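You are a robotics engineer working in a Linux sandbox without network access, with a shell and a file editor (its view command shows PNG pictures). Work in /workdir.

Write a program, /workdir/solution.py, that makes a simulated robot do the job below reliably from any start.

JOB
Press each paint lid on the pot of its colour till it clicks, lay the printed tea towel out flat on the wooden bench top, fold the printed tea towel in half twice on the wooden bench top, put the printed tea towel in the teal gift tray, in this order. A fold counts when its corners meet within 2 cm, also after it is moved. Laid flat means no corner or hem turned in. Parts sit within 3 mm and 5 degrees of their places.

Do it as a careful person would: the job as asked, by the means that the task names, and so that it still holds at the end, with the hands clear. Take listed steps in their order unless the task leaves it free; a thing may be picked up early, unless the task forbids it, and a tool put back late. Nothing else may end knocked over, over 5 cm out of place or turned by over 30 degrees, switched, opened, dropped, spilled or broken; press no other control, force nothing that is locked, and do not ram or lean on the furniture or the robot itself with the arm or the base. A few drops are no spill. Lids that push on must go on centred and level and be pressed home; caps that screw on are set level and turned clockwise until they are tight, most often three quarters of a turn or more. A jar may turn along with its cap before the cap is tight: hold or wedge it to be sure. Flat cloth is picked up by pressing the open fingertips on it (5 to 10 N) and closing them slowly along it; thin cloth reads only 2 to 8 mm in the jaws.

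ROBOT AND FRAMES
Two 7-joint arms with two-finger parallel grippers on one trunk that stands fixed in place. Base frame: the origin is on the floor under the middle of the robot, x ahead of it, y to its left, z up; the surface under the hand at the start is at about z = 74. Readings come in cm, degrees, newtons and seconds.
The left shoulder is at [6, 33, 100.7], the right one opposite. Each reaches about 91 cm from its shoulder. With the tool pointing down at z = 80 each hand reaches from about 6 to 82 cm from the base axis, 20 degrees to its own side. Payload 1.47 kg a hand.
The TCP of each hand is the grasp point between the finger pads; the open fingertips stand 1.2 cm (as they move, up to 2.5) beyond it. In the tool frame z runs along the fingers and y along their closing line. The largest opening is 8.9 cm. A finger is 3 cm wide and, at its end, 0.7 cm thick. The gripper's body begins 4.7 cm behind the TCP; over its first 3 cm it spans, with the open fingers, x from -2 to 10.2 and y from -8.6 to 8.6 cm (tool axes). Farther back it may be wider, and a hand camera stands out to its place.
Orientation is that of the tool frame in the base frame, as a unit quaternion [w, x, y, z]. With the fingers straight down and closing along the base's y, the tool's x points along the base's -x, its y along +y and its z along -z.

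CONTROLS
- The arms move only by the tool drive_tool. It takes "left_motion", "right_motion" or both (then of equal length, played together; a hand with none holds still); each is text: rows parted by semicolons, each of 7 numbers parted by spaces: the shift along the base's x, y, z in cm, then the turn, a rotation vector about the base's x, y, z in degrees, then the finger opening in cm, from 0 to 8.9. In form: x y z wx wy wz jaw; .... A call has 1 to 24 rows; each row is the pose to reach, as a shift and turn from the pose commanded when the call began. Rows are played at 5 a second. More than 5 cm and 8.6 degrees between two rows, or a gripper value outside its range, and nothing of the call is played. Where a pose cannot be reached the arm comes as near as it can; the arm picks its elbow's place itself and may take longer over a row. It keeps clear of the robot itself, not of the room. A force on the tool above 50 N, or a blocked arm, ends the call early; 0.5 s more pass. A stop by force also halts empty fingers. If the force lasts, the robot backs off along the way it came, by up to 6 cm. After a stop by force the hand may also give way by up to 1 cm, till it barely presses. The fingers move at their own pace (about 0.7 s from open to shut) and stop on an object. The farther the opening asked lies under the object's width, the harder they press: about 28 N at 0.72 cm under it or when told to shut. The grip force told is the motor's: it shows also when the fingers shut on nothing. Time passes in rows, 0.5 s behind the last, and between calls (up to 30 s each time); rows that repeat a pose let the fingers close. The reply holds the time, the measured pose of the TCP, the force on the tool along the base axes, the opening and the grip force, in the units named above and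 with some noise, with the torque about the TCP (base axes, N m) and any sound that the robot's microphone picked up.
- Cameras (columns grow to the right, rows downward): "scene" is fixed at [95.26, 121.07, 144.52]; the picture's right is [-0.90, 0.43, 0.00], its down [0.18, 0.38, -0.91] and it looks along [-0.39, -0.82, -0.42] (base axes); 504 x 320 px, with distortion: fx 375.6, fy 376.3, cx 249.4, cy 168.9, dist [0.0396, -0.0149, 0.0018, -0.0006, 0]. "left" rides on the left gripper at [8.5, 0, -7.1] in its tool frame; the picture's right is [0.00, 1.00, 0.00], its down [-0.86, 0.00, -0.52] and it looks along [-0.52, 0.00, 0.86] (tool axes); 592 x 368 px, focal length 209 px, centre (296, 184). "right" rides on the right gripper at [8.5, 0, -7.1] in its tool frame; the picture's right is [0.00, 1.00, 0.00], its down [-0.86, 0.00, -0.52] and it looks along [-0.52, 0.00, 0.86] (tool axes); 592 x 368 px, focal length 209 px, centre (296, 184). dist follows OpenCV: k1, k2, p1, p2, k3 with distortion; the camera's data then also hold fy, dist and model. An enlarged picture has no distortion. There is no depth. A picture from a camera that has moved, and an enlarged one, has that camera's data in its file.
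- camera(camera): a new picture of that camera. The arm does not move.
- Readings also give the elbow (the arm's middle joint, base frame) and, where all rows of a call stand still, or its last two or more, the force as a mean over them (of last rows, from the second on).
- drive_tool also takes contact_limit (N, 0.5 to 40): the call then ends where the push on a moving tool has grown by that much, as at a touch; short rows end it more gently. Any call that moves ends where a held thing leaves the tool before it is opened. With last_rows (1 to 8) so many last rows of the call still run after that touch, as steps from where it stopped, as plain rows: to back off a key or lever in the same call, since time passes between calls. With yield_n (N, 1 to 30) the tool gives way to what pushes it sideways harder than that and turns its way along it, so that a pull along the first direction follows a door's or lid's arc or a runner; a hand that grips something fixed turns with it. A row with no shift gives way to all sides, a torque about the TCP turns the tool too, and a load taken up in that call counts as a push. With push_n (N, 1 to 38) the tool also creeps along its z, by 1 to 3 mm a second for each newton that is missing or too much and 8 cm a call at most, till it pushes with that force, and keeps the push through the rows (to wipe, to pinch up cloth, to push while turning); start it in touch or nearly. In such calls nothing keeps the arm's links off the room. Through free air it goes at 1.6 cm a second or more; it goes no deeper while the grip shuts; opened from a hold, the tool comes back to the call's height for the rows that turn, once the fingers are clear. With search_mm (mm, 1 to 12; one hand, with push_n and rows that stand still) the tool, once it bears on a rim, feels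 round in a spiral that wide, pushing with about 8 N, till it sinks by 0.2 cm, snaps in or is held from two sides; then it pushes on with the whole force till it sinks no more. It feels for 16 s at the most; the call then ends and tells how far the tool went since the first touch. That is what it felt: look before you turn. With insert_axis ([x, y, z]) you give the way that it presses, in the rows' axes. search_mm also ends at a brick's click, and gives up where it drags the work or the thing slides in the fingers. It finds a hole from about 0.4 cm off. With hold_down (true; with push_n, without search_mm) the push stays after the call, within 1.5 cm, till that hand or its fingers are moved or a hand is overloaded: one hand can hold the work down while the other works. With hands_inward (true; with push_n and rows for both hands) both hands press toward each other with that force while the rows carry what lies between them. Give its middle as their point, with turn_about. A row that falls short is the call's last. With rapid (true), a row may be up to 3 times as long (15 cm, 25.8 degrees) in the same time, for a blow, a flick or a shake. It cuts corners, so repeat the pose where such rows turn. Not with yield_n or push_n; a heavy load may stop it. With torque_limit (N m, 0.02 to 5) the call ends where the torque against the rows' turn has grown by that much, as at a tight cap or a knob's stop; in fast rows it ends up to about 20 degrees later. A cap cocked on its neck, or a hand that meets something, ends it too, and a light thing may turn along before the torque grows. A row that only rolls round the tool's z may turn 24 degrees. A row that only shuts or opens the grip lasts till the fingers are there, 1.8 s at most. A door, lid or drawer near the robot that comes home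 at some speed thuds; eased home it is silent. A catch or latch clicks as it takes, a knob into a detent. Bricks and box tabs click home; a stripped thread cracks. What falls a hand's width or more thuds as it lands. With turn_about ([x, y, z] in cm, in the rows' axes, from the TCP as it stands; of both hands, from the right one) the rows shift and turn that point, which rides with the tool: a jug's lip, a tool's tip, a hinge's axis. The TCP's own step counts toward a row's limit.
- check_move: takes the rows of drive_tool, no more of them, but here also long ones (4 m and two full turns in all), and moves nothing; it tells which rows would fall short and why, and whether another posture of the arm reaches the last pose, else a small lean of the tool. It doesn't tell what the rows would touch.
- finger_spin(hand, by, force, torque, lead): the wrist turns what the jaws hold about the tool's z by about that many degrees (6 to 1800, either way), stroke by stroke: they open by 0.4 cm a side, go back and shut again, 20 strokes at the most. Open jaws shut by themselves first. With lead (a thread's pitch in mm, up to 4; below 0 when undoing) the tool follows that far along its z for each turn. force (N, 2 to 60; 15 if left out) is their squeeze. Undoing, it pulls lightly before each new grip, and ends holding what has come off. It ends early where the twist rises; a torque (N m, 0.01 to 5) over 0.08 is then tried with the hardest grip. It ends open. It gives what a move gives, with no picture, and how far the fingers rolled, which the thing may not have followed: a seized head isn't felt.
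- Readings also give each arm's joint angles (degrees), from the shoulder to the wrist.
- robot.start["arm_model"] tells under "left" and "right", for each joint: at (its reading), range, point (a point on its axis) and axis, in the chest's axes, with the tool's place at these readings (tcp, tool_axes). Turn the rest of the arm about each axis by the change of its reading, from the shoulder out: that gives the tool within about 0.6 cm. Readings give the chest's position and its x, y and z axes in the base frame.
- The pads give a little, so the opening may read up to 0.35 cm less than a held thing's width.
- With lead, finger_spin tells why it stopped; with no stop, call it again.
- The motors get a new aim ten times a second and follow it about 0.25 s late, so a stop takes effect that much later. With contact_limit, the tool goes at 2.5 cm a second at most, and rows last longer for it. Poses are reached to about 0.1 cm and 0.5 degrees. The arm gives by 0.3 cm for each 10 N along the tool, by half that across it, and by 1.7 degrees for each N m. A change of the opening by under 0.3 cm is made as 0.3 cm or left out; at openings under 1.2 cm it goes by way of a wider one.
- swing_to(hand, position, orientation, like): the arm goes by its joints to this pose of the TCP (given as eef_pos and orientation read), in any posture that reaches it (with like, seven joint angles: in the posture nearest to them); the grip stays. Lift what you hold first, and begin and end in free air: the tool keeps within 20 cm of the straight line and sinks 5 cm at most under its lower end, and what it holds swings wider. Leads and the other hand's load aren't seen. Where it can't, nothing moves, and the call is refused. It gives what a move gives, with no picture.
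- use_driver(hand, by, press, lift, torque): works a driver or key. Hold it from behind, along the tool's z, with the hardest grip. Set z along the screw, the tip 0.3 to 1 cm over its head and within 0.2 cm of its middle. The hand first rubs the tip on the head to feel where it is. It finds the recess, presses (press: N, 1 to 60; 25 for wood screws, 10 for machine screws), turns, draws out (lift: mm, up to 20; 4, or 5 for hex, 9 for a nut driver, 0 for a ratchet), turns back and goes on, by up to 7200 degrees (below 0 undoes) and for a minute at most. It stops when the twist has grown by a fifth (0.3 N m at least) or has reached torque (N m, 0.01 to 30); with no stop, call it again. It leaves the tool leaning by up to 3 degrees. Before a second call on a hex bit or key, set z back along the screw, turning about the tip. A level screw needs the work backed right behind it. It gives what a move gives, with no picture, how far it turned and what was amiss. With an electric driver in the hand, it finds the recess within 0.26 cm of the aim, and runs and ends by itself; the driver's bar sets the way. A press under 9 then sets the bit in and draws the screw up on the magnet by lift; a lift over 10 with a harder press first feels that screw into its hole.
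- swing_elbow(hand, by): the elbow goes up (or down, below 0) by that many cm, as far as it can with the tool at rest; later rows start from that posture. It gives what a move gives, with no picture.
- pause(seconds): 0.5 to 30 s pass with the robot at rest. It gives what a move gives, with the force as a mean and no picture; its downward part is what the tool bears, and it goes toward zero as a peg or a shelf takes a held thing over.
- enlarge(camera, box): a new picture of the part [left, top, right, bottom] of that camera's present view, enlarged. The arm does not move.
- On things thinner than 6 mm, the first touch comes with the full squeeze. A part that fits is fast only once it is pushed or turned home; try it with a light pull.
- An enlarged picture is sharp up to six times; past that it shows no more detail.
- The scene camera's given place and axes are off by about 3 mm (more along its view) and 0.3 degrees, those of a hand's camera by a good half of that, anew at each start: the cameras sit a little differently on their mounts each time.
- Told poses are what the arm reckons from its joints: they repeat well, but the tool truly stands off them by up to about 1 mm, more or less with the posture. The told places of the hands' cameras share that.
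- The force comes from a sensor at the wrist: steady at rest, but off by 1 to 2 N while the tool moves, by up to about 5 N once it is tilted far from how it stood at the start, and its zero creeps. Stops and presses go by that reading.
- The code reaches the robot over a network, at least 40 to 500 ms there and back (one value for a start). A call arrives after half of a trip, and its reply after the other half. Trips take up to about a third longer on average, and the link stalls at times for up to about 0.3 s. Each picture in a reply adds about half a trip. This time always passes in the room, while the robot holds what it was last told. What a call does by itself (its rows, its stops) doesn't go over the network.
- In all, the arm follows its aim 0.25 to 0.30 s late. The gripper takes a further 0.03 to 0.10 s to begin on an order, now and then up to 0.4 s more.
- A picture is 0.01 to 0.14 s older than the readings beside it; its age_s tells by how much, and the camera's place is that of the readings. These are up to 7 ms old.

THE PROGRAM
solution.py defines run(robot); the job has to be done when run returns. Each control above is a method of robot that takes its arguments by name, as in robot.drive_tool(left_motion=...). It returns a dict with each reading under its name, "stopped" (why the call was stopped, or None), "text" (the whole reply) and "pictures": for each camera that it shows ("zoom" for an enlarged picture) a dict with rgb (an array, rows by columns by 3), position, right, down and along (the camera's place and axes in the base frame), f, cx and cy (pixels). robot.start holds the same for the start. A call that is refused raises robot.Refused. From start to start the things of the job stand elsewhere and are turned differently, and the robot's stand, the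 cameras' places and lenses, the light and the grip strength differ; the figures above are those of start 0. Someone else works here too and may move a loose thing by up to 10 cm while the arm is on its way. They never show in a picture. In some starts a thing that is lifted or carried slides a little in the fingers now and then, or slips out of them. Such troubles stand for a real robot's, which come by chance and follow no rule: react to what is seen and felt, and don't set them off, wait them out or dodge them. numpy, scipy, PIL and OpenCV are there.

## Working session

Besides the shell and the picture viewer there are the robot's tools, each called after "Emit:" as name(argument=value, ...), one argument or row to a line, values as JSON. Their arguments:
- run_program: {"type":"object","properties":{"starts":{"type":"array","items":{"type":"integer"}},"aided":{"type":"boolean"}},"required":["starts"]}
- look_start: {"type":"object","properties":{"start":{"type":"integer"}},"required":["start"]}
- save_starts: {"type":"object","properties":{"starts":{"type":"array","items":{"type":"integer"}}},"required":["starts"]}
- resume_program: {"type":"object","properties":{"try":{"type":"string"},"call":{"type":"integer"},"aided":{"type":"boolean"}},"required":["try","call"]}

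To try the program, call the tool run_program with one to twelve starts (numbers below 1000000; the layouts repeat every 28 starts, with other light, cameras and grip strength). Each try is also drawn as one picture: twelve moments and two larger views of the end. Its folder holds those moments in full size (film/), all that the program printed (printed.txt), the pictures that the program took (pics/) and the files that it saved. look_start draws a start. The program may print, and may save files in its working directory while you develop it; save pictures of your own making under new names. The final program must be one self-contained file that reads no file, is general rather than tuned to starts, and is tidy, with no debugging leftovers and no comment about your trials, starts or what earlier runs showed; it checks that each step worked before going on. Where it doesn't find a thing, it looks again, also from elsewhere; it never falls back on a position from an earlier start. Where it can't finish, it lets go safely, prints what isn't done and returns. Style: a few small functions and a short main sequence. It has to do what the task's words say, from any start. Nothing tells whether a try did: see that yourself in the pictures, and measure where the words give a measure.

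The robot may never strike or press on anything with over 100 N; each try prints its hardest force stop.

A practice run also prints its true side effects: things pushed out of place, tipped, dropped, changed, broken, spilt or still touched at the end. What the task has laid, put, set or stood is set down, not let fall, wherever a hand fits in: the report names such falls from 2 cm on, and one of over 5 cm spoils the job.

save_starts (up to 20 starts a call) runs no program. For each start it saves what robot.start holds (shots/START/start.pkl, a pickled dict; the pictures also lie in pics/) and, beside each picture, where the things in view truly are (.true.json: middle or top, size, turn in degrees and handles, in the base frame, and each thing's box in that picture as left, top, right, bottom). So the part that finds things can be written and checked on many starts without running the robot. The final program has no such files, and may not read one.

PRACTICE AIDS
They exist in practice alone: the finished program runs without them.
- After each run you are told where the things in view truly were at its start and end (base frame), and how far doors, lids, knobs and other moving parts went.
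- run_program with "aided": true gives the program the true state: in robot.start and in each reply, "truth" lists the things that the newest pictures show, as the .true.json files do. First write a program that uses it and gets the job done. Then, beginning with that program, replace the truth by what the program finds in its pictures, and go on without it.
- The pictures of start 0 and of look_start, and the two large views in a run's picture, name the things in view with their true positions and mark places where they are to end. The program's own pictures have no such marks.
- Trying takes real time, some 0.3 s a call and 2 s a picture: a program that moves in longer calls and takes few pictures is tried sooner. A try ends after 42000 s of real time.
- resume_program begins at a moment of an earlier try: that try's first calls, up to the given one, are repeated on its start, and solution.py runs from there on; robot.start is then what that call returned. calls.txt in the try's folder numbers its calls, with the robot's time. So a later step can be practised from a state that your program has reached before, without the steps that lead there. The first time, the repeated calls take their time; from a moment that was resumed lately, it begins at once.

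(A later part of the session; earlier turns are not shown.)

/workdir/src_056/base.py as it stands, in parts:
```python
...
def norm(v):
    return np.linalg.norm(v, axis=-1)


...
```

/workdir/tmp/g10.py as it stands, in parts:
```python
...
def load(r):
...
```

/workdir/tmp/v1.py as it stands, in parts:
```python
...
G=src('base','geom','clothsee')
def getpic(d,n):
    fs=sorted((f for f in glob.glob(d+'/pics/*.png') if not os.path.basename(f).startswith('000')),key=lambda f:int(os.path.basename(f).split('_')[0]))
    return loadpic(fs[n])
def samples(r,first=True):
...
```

View /workdir/tmp/a.png

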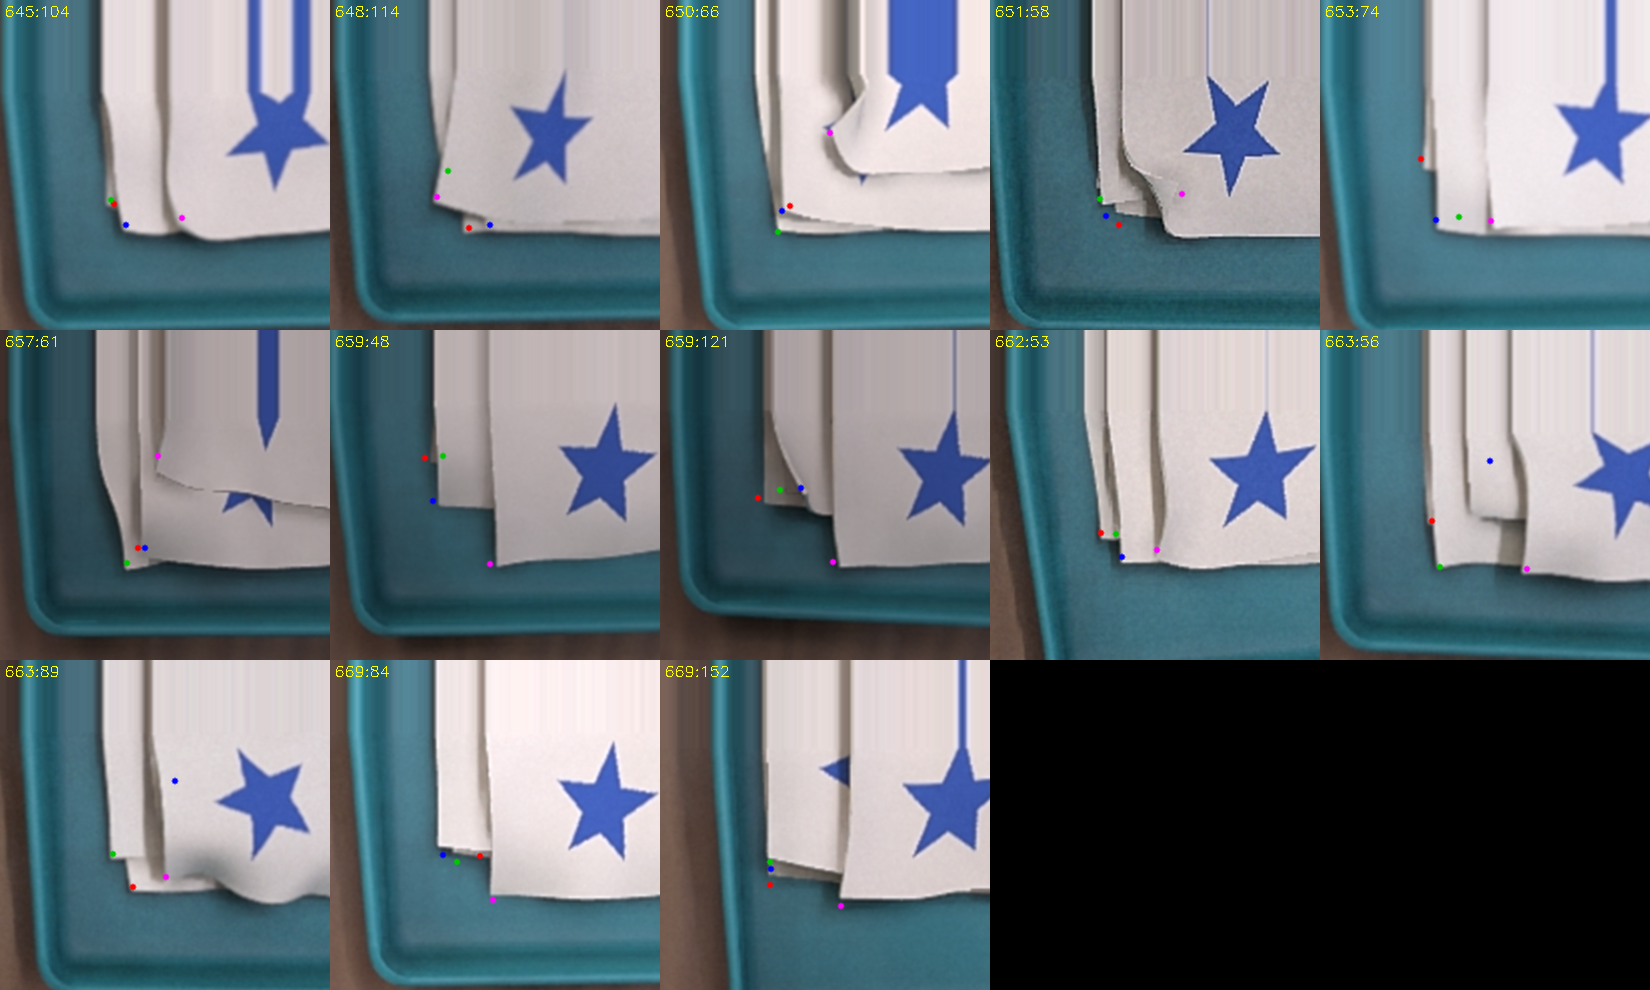

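```bash
cd /workdir; cat > tmp/v2.py <<'E'
import sys; sys.path.insert(0,'tmp')
from v1 import *
np.set_printoptions(precision=2,suppress=True,linewidth=200)
R=[]
for r in ('053','056'):
  for s in samples(r):
    pic=getpic(s['d'],s['n']); lev=0.4*(s['where']=='T')
    try: sc=G['Scene'](pic,74+lev+0.6,(s['corner']-9,s['corner']+9),0.1,0.01)
    except Exception as e: print(e); continue
    if not len(sc.stars): print(s['d'],s['n'],'no star'); continue
    due=s['corner']-np.array([3.5,2.67])@s['ways']
    st=sc.stars[np.argmin(np.linalg.norm(sc.stars-due,axis=1))]
    W=s['ways']; c=s['c']; rel=(c[:,:2]-s['corner'])@W.T; so=(st-s['corner'])@W.T
    gap=np.linalg.norm(c[:,None,:2]-c[None,:,:2],axis=-1).max()
    R.append((so,rel,gap,c[3,2]-lev,s['where'],r))
    print(r,s['d'][-3:],s['where'],s['order'][3],'star',so,'L4',rel[3],'d',rel[3]-so,'z %.1f'%(c[3,2]-lev),'outer',rel.max(0),'gap %.1f'%gap)
import pickle; pickle.dump(R,open('tmp/v2.pkl','wb'))
D=np.array([x[1][3]-x[0] for x in R]); ok=abs(D-np.median(D,0)).max(1)<2.5
print(len(D),ok.sum(),D[ok].mean(0),D[ok].std(0))
E
python tmp/v2.py
```

```text
053 616 B 1 star [-3.82 -3.35] L4 [-0.58 -1.3 ] d [3.24 2.05] z 0.4 outer [-0.26 -0.11] gap 2.1
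053 616 T 1 star [-4.29 -2.76] L4 [-0.98  0.05] d [3.31 2.81] z 0.4 outer [-0.01  0.05] gap 6.8
053 616 B 1 star [-3.7  -2.62] L4 [-22.65 -15.94] d [-18.95 -13.33] z 0.6 outer [-0.26 -0.02] gap 27.2
053 616 B 0 star [-4.42 -2.47] L4 [-1.48  0.03] d [2.94 2.5 ] z 1.7 outer [-1.2   0.03] gap 1.4
053 616 T 0 star [-4.02 -2.42] L4 [-0.12  0.04] d [3.9  2.46] z 0.5 outer [-0.12  0.04] gap 3.6
053 618 B 1 star [-3.25 -2.59] L4 [-13.31  -3.82] d [-10.06  -1.23] z 1.4 outer [0.28 0.  ] gap 13.9
053 618 B 2 star [-4.62 -3.2 ] L4 [-1.87 -0.85] d [2.75 2.35] z 1.8 outer [-0.15  0.09] gap 1.7
053 618 T 2 star [-4.86 -2.64] L4 [-1.59 -0.2 ] d [3.27 2.44] z 1.8 outer [-0.29 -0.2 ] gap 3.3
053 619 B 2 star [-3.3  -2.53] L4 [-0.26 -0.33] d [3.04 2.2 ] z 1.0 outer [-0.26 -0.02] gap 3.1
053 619 T 2 star [-3.23 -2.29] L4 [-0.53 -0.03] d [2.7  2.26] z 0.1 outer [-0.53 -0.03] gap 3.9
053 619 B 2 star [-3.56 -3.98] L4 [-0.95 -1.84] d [2.61 2.14] z 2.1 outer [0.36 0.18] gap 2.0
053 619 T 2 star [-3.33 -3.63] L4 [-0.85 -1.4 ] d [2.47 2.23] z 2.2 outer [ 0.02 -0.08] gap 1.9
053 622 B 1 star [-5.31 -2.43] L4 [-1.79  0.22] d [3.52 2.65] z 1.2 outer [-0.02  0.22] gap 2.4
053 622 T 1 star [-4.87 -2.58] L4 [-1.44 -0.1 ] d [3.43 2.48] z 1.3 outer [-1.04 -0.1 ] gap 2.8
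053 622 B 3 star [-4.76 -3.23] L4 [-1.35 -0.08] d [3.41 3.15] z 0.8 outer [0.06 0.04] gap 1.4
053 622 T 3 star [-4.41 -2.84] L4 [-0.82 -0.09] d [3.59 2.75] z 0.1 outer [-0.09 -0.09] gap 2.3
053 622 B 3 star [-3.48 -2.96] L4 [-0.09 -0.47] d [3.38 2.5 ] z 0.8 outer [-0.09  0.11] gap 1.6
053 622 T 3 star [-4.49 -3.18] L4 [-1.44 -0.24] d [3.04 2.94] z 0.5 outer [-0.54  0.21] gap 2.8
053 625 B 0 star [-3.52 -2.52] L4 [-0.11  0.05] d [3.41 2.57] z 0.9 outer [0.1  0.05] gap 2.5
053 625 T 0 star [-3.39 -2.65] L4 [ 0.11 -1.02] d [3.5  1.62] z 0.2 outer [ 0.26 -1.02] gap 4.6
/workdir/runs/053_start625 103 no star
053 625 T 1 star [-3.79 -2.71] L4 [-1.5  -0.45] d [2.28 2.25] z 1.3 outer [-0.11 -0.45] gap 2.3
053 626 B 0 star [-3.68 -2.93] L4 [-0.3  -0.09] d [3.39 2.84] z 1.5 outer [-0.3  -0.09] gap 1.1
053 626 T 0 star [-3.28 -2.85] L4 [-0.01 -0.4 ] d [3.27 2.45] z 1.3 outer [-0.01 -0.4 ] gap 2.4
053 627 B 3 star [-3.57 -3.18] L4 [-0.07 -0.53] d [3.49 2.65] z 0.6 outer [-0.07  0.24] gap 2.5
053 627 T 3 star [-4.82 -3.63] L4 [-1.41 -0.68] d [3.41 2.95] z 0.4 outer [-0.12  0.05] gap 3.7
053 631 B 1 star [-5.96 -3.54] L4 [-2.18 -1.08] d [3.79 2.45] z 0.9 outer [0.24 0.03] gap 2.4
053 631 T 1 star [-3.8  -3.84] L4 [-0.31 -1.88] d [3.49 1.96] z 0.8 outer [ 0.04 -0.31] gap 3.1
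053 631 B 2 star [-4.64 -3.07] L4 [-1.35 -0.37] d [3.29 2.7 ] z 1.3 outer [-0.15 -0.07] gap 2.9
053 631 T 2 star [-3.79 -2.64] L4 [-0.75 -0.34] d [3.04 2.3 ] z 0.7 outer [-0.75 -0.34] gap 3.0
053 632 B 1 star [-4.58 -2.83] L4 [-1.69 -0.27] d [2.9  2.56] z 2.1 outer [0.15 0.26] gap 1.9
053 632 T 1 star [-4.18 -2.98] L4 [-0.82 -0.21] d [3.35 2.77] z 1.6 outer [0.02 0.23] gap 1.7
053 632 B 0 star [-3.68 -2.69] L4 [-0.48  0.13] d [3.2  2.82] z 1.4 outer [0.03 0.29] gap 0.5
053 632 T 0 star [-3.62 -2.77] L4 [-0.33  0.31] d [3.29 3.08] z 1.2 outer [-0.13  0.31] gap 2.8
053 634 B 2 star [-4.19 -2.24] L4 [-1.94 -0.66] d [2.24 1.58] z 2.3 outer [0.04 0.15] gap 2.0
053 635 B 0 star [-3.58 -5.  ] L4 [ 0.35 -2.58] d [3.93 2.42] z 0.6 outer [ 0.35 -0.  ] gap 4.1
053 639 B 0 star [-4.71 -2.38] L4 [-1.23  0.35] d [3.47 2.73] z 1.1 outer [0.21 0.35] gap 3.3
053 639 B 2 star [-4.08 -3.61] L4 [-0.72 -1.1 ] d [3.35 2.51] z 1.1 outer [0.12 0.18] gap 1.5
/workdir/runs/053_start639 108 no star
056 645 B 2 star [-3.77 -3.93] L4 [-0.61 -1.53] d [3.16 2.4 ] z 0.5 outer [-0.52 -0.22] gap 4.5
056 645 B 3 star [-4.21 -3.07] L4 [-1.17 -1.  ] d [3.04 2.07] z 1.9 outer [-0.52 -0.07] gap 0.9
056 645 T 3 star [-5.47 -2.84] L4 [-2.5  -0.54] d [2.97 2.3 ] z 1.5 outer [-0.2  -0.35] gap 2.4
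056 646 B 1 star [-5.65 -2.77] L4 [-2.07 -0.29] d [3.58 2.47] z 1.2 outer [-0.23  0.12] gap 1.8
056 648 B 1 star [-6.07 -3.76] L4 [-2.07 -1.45] d [4.  2.3] z 1.2 outer [ 0.04 -0.06] gap 2.1
056 648 B 1 star [-4.79 -2.64] L4 [-0.85 -0.68] d [3.94 1.96] z 1.0 outer [ 0.21 -0.09] gap 2.1
056 648 T 1 star [-3.63 -2.83] L4 [-0.05 -1.11] d [3.58 1.71] z 0.9 outer [-0.05 -0.11] gap 2.2
056 650 B 1 star [-4.19 -4.61] L4 [-1.33 -3.11] d [2.86 1.49] z 1.0 outer [0.13 0.19] gap 3.3
056 650 T 1 star [-4.81 -3.77] L4 [-1.94 -2.81] d [2.88 0.96] z 1.4 outer [-0.41 -0.03] gap 3.2
056 651 B 3 star [-3.45 -3.01] L4 [-1.21 -1.24] d [2.24 1.77] z 2.4 outer [-0.25  0.25] gap 1.8
056 651 T 3 star [-4.39 -2.83] L4 [-2.76 -1.22] d [1.63 1.61] z 1.5 outer [-0.16 -0.24] gap 2.6
056 653 B 0 star [-4.26 -3.29] L4 [-0.55 -0.67] d [3.71 2.62] z 1.3 outer [ 0.23 -0.16] gap 1.4
056 653 T 0 star [-5.56 -2.89] L4 [-2.15 -0.47] d [3.41 2.42] z 1.3 outer [ 0.17 -0.45] gap 2.9
056 655 B 2 star [-4.21 -2.41] L4 [-1.62  0.32] d [2.6  2.73] z 1.7 outer [-0.23  0.32] gap 2.1
056 657 B 3 star [-4.15 -4.68] L4 [-0.59 -2.34] d [3.56 2.34] z 1.2 outer [-0.15  0.04] gap 2.9
/workdir/runs/056_start657 61 no star
056 659 B 0 star [-4.26 -2.6 ] L4 [-0.73 -0.15] d [3.53 2.45] z 0.4 outer [-0.14 -0.15] gap 1.6
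056 659 T 0 star [-5.47 -2.69] L4 [-1.93  0.06] d [3.54 2.75] z 0.5 outer [0.4  0.06] gap 3.9
056 659 B 2 star [-3.68 -3.81] L4 [-0.32 -1.11] d [3.36 2.7 ] z 1.3 outer [ 0.04 -0.49] gap 1.7
056 659 B 0 star [-4.13 -2.41] L4 [-0.89 -0.35] d [3.24 2.06] z 1.7 outer [-0.39 -0.35] gap 2.1
056 659 T 0 star [-5.7  -2.56] L4 [-2.31 -0.13] d [3.39 2.42] z 1.0 outer [ 0.24 -0.13] gap 3.2
056 662 B 1 star [-3.77 -2.59] L4 [-0.27 -0.62] d [3.5  1.97] z 1.1 outer [ 0.33 -0.04] gap 0.9
056 662 T 1 star [-5.25 -2.59] L4 [-2.05 -0.48] d [3.21 2.1 ] z 1.0 outer [-0.14 -0.29] gap 2.0
056 663 B 2 star [-5.13 -2.39] L4 [-2.52  0.35] d [2.61 2.74] z 1.4 outer [-0.07  0.35] gap 3.2
056 663 T 2 star [-6.31 -2.39] L4 [-3.26  0.04] d [3.05 2.43] z 1.7 outer [-0.19  0.04] gap 3.4
056 663 B 2 star [-4.33 -2.41] L4 [-1.45 -0.01] d [2.88 2.4 ] z 1.3 outer [ 0.19 -0.01] gap 2.5
056 663 T 2 star [-5.16 -2.62] L4 [-2.02 -0.5 ] d [3.14 2.12] z 1.0 outer [-0.21 -0.18] gap 3.3
056 663 B 2 star [-4.63 -2.44] L4 [-1.79  0.14] d [2.84 2.58] z 1.0 outer [0.07 0.14] gap 2.6
056 669 B 0 star [-4.01 -2.95] L4 [-0.68 -0.4 ] d [3.33 2.55] z 0.9 outer [ 0.05 -0.08] gap 1.3
056 669 T 0 star [-5.49 -2.49] L4 [-2.11  0.3 ] d [3.38 2.79] z 0.1 outer [-0.24  0.3 ] gap 2.4
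056 669 B 0 star [-3.66 -4.57] L4 [-0.7 -2. ] d [2.96 2.57] z 1.7 outer [-0.02  0.29] gap 3.8
056 669 B 1 star [-4.98 -3.81] L4 [-1.22 -1.45] d [3.76 2.36] z 1.1 outer [-0.2   0.05] gap 1.7
056 669 T 1 star [-6.03 -2.61] L4 [-2.57  0.27] d [3.46 2.89] z 1.4 outer [-0.16  0.27] gap 2.7
69 67 [3.21 2.39] [0.44 0.4 ]
```

```bash
cd /workdir; python tmp/g10.py 053 056; python - <<'E'
import pickle,numpy as np
np.set_printoptions(precision=2,suppress=True,linewidth=200)
R=pickle.load(open('/workdir/tmp/v2.pkl','rb'))
for run in ('053','056'):
    B=np.array([x[1] for x in R if x[4]=='B' and x[5]==run and x[2]<6]); B-=B.mean(1,keepdims=True)
    print(run,len(B),'sel',B[...,0].mean(0),B[...,0].std(0),'hem',B[...,1].mean(0),B[...,1].std(0))
    for b in B: print('   ',b[:,0],b[:,1],'%.1f'%np.linalg.norm(b[:,None]-b,axis=-1).max())
E
grep -E "^(#[0-9]+ \[[0-9]+\] .*(PIC)|HUNG|INTRAY|JUDGE|VIEW_flat|COMBED|FOLDED|LIDS)" runs/056_start659/log.txt | cut -c1-40 | grep -B1 -E "^(HUNG|INTRAY|JUDGE|VIEW_flat|COMBED|FOLDED|LIDS)" | grep -v "^--" | cut -c1-22 | paste -sd' ' | fold -w 220
```

```text
053 17
  bench       hem [ 0.2  -0.2  -0.21  0.21] [0.37 0.66 0.74 0.56] sel [-0.4   0.16  0.42 -0.18] [0.4  0.42 0.53 0.58] fan -0.22+-0.90
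  hung-bench  hem [-0.38 -0.29 -0.02  0.69] [0.55 0.44 0.47 0.41] sel [ 1.16  0.19 -0.24 -1.11] [0.57 0.41 0.35 0.52] fan 2.26+-0.97
  tray-hung   hem [ 0.    0.06 -0.05 -0.02] [0.51 0.19 0.25 0.32] sel [-1.77 -0.51  0.57  1.71] [0.75 0.56 0.55 0.85] fan -3.48+-1.46
  tray-bench  hem [-0.37 -0.23 -0.07  0.67] [0.74 0.5  0.49 0.52] sel [-0.61 -0.32  0.33  0.6 ] [0.76 0.51 0.69 0.63] fan -1.22+-1.23
  tray        hem [-0.17 -0.43 -0.28  0.88] [0.84 0.8  0.7  0.78] sel [-1.02 -0.16  0.75  0.42] [0.86 0.58 0.86 0.64] fan -1.44+-1.33
056 13
  bench       hem [ 0.24  0.    0.07 -0.32] [0.56 0.51 0.91 0.94] sel [-0.31  0.15  0.39 -0.24] [0.43 0.58 0.4  0.45] fan -0.07+-0.76
  hung-bench  hem [-0.38 -0.11 -0.16  0.65] [0.34 0.33 0.42 0.42] sel [ 1.17  0.54 -0.39 -1.31] [0.38 0.54 0.46 0.64] fan 2.48+-0.88
  tray-hung   hem [ 0.08  0.03 -0.07 -0.04] [0.35 0.28 0.24 0.23] sel [-0.38 -0.17  0.11  0.44] [0.32 0.14 0.23 0.22] fan -0.82+-0.47
  tray-bench  hem [-0.31 -0.08 -0.23  0.61] [0.38 0.31 0.37 0.59] sel [ 0.79  0.37 -0.29 -0.87] [0.58 0.51 0.47 0.68] fan 1.66+-1.08
  tray        hem [-0.06 -0.07 -0.16  0.29] [0.67 0.7  0.82 1.1 ] sel [ 0.48  0.52  0.11 -1.11] [0.5  0.36 0.58 0.69] fan 1.59+-1.08
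053 19 sel [-0.35  0.12  0.38 -0.15] [0.5  0.48 0.6  0.78] hem [ 0.4  -0.03 -0.41  0.04] [0.38 0.66 0.74 0.72]
    [-0.92 -0.48  0.86  0.54] [ 0.87 -0.27 -0.29 -0.31] 2.1
    [-0.37  0.22  0.21 -0.06] [ 0.13 -0.38 -0.58  0.83] 1.4
    [-0.06  0.39  0.7  -1.02] [ 0.11  0.56 -0.28 -0.39] 1.7
    [-0.26  0.37 -0.51  0.4 ] [ 0.77  0.83 -2.13  0.52] 3.1
    [-0.48 -0.19  0.99 -0.32] [ 0.84  0.7  -0.35 -1.19] 2.0
    [ 0.37  0.58  0.24 -1.19] [ 0.22 -0.81 -0.17  0.76] 2.4
    [-0.31  0.38  0.67 -0.74] [ 0.24 -0.41  0.04  0.13] 1.4
    [-1.    0.01  0.47  0.51] [ 0.52 -0.64  0.17 -0.05] 1.6
    [-0.56 -0.64  0.7   0.49] [ 0.49 -1.25 -0.17  0.92] 2.4
    [-0.12 -0.55  0.16  0.51] [-0.34  0.23 -0.48  0.58] 1.1
    [-0.92 -0.19  0.43  0.68] [-0.37 -1.24  1.19  0.42] 2.5
    [ 0.1   0.2   1.06 -1.36] [ 0.74  0.02 -0.39 -0.38] 2.4
    [ 0.31  1.01 -1.11 -0.2 ] [ 0.57  0.56 -1.41  0.28] 2.9
    [-0.23 -0.01  1.04 -0.8 ] [ 0.76 -0.68 -0.31  0.23] 1.9
    [-0.1   0.21  0.2  -0.31] [ 0.01  0.08 -0.02 -0.08] 0.5
    [-0.55  0.42  1.06 -0.92] [ 0.21  0.57 -0.54 -0.24] 2.0
    [-1.41 -0.79  0.35  1.85] [ 0.82  0.9  -0.05 -1.68] 4.1
    [ 0.56  0.86 -0.85 -0.58] [ 0.78  0.03 -2.05  1.24] 3.3
    [-0.77  0.54  0.53 -0.3 ] [ 0.17  0.53  0.03 -0.74] 1.5
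056 20 sel [-0.28  0.27  0.28 -0.28] [0.56 0.64 0.62 0.59] hem [ 0.34  0.06 -0.29 -0.11] [0.53 0.62 1.02 0.88]
    [-1.13  0.64 -0.07  0.55] [ 0.78  1.66 -2.81  0.36] 4.5
    [-0.21 -0.04  0.45 -0.2 ] [ 0.45 -0.2   0.21 -0.47] 0.9
    [-0.38  0.62  0.8  -1.04] [ 0.38 -0.47  0.11 -0.03] 1.8
    [ 0.78  0.96 -0.58 -1.15] [ 0.17 -0.45  0.83 -0.56] 2.1
    [-0.12  0.83 -0.47 -0.24] [ 0.68 -1.23  0.45  0.1 ] 2.1
    [-0.63 -0.04  1.06 -0.4 ] [ 0.96  0.75  0.63 -2.34] 3.3
    [-0.59  0.17  0.69 -0.27] [ 0.38 -0.57  0.84 -0.65] 1.8
    [ 0.41 -0.34  0.31 -0.37] [-0.87  0.25  0.56  0.05] 1.4
    [ 0.4   0.9  -0.81 -0.49] [ 0.05 -0.36 -0.84  1.15] 2.1
    [-0.25 -1.25  0.97  0.54] [ 0.48  0.58  0.66 -1.72] 2.9
    [-0.74  0.05  0.63  0.05] [-0.42 -0.58  0.38  0.63] 1.6
    [-0.4   0.72 -0.68  0.36] [ 0.51  0.32 -0.72 -0.11] 1.7
    [-1.24  0.33  0.71  0.2 ] [-0.67 -0.3   0.15  0.83] 2.1
    [-0.4   0.03  0.49 -0.11] [ 0.29 -0.11  0.1  -0.28] 0.9
    [ 0.6   1.12 -0.37 -1.34] [ 0.39  0.77 -2.06  0.91] 3.2
    [-0.03  0.9  -0.14 -0.73] [ 0.83 -0.09 -1.61  0.87] 2.6
    [-0.06  0.8   0.32 -1.06] [ 0.19  0.42 -1.42  0.8 ] 2.6
    [-0.35 -0.23  0.65 -0.08] [ 0.23  0.31 -0.53 -0.01] 1.3
    [-1.29 -1.07  1.52  0.84] [ 1.46  0.44 -1.08 -0.82] 3.8
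    [ 0.13  0.35  0.2  -0.67] [ 0.59 -0.05  0.38 -0.92] 1.7
#147 [288] PIC 13 righ LIDS set() 6 343.22 #166 [349] PIC 15 righ VIEW_flat 0 False None #223 [1060] PIC 19 rig COMBED [30.8, 0.39] TW #243 [1305] PIC 21 rig VIEW_flat 1 True 90 1. #246 [1311] PIC 23 rig COMBED [30.8, 0.
5] TW  #265 [1479] PIC 25 rig VIEW_flat 2 True 90 1. #286 [1636] PIC 33 rig FOLDED [36.8, 25.6] 90 #311 [1850] PIC 40 rig FOLDED [26.54, 18.5] 4 JUDGE TW (57.5 -15.1 0 #333 [1966] PIC 42 rig JUDGED TW (57.4 -15.2  #348 [
2090] PIC 46 rig HUNG 0.6 0.51 [0.5, 0. #363 [2300] PIC 47 lef INTRAY [41.22, 42.24]  #387 [2387] PIC 50 rig VIEW_flat 0 False None #472 [3230] PIC 60 rig COMBED [30.8, 0.0] TW  #492 [3425] PIC 62 rig VIEW_flat 1 False N
one #531 [3775] PIC 64 rig COMBED [30.8, 0.23] TW #550 [3904] PIC 66 rig VIEW_flat 2 False 90 0 #553 [3908] PIC 68 rig COMBED [30.8, 0.5] TW  #572 [4040] PIC 70 rig VIEW_flat 3 True 90 1. #593 [4160] PIC 78 rig FOLDED [3
6.95, 25.46]  #618 [4369] PIC 85 rig FOLDED [18.5, 25.87] 4 JUDGE TW (55.6 -19.7 0 #645 [4502] PIC 88 rig VIEW_flat 0 False None #680 [4941] PIC 90 rig COMBED [30.8, 2.75] TW #697 [5122] PIC 92 rig VIEW_flat 1 False 22 0
 #700 [5127] PIC 94 rig COMBED [30.8, 0.5] TW  #719 [5309] PIC 96 rig VIEW_flat 2 True 90 1. #740 [5431] PIC 104 ri FOLDED [36.84, 25.43]  #766 [5592] PIC 111 ri FOLDED [25.99, 18.4] 4 JUDGE TW (58.2 -13.2 1 #790 [5705] 
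PIC 113 ri JUDGED TW (58.1 -13.3  #818 [5874] PIC 119 ri HUNG 0.45 1.05 [0.0, - #833 [6002] PIC 120 le INTRAY [41.26, 42.21]  #856 [6060] PIC 123 ri VIEW_flat 0 False None
```

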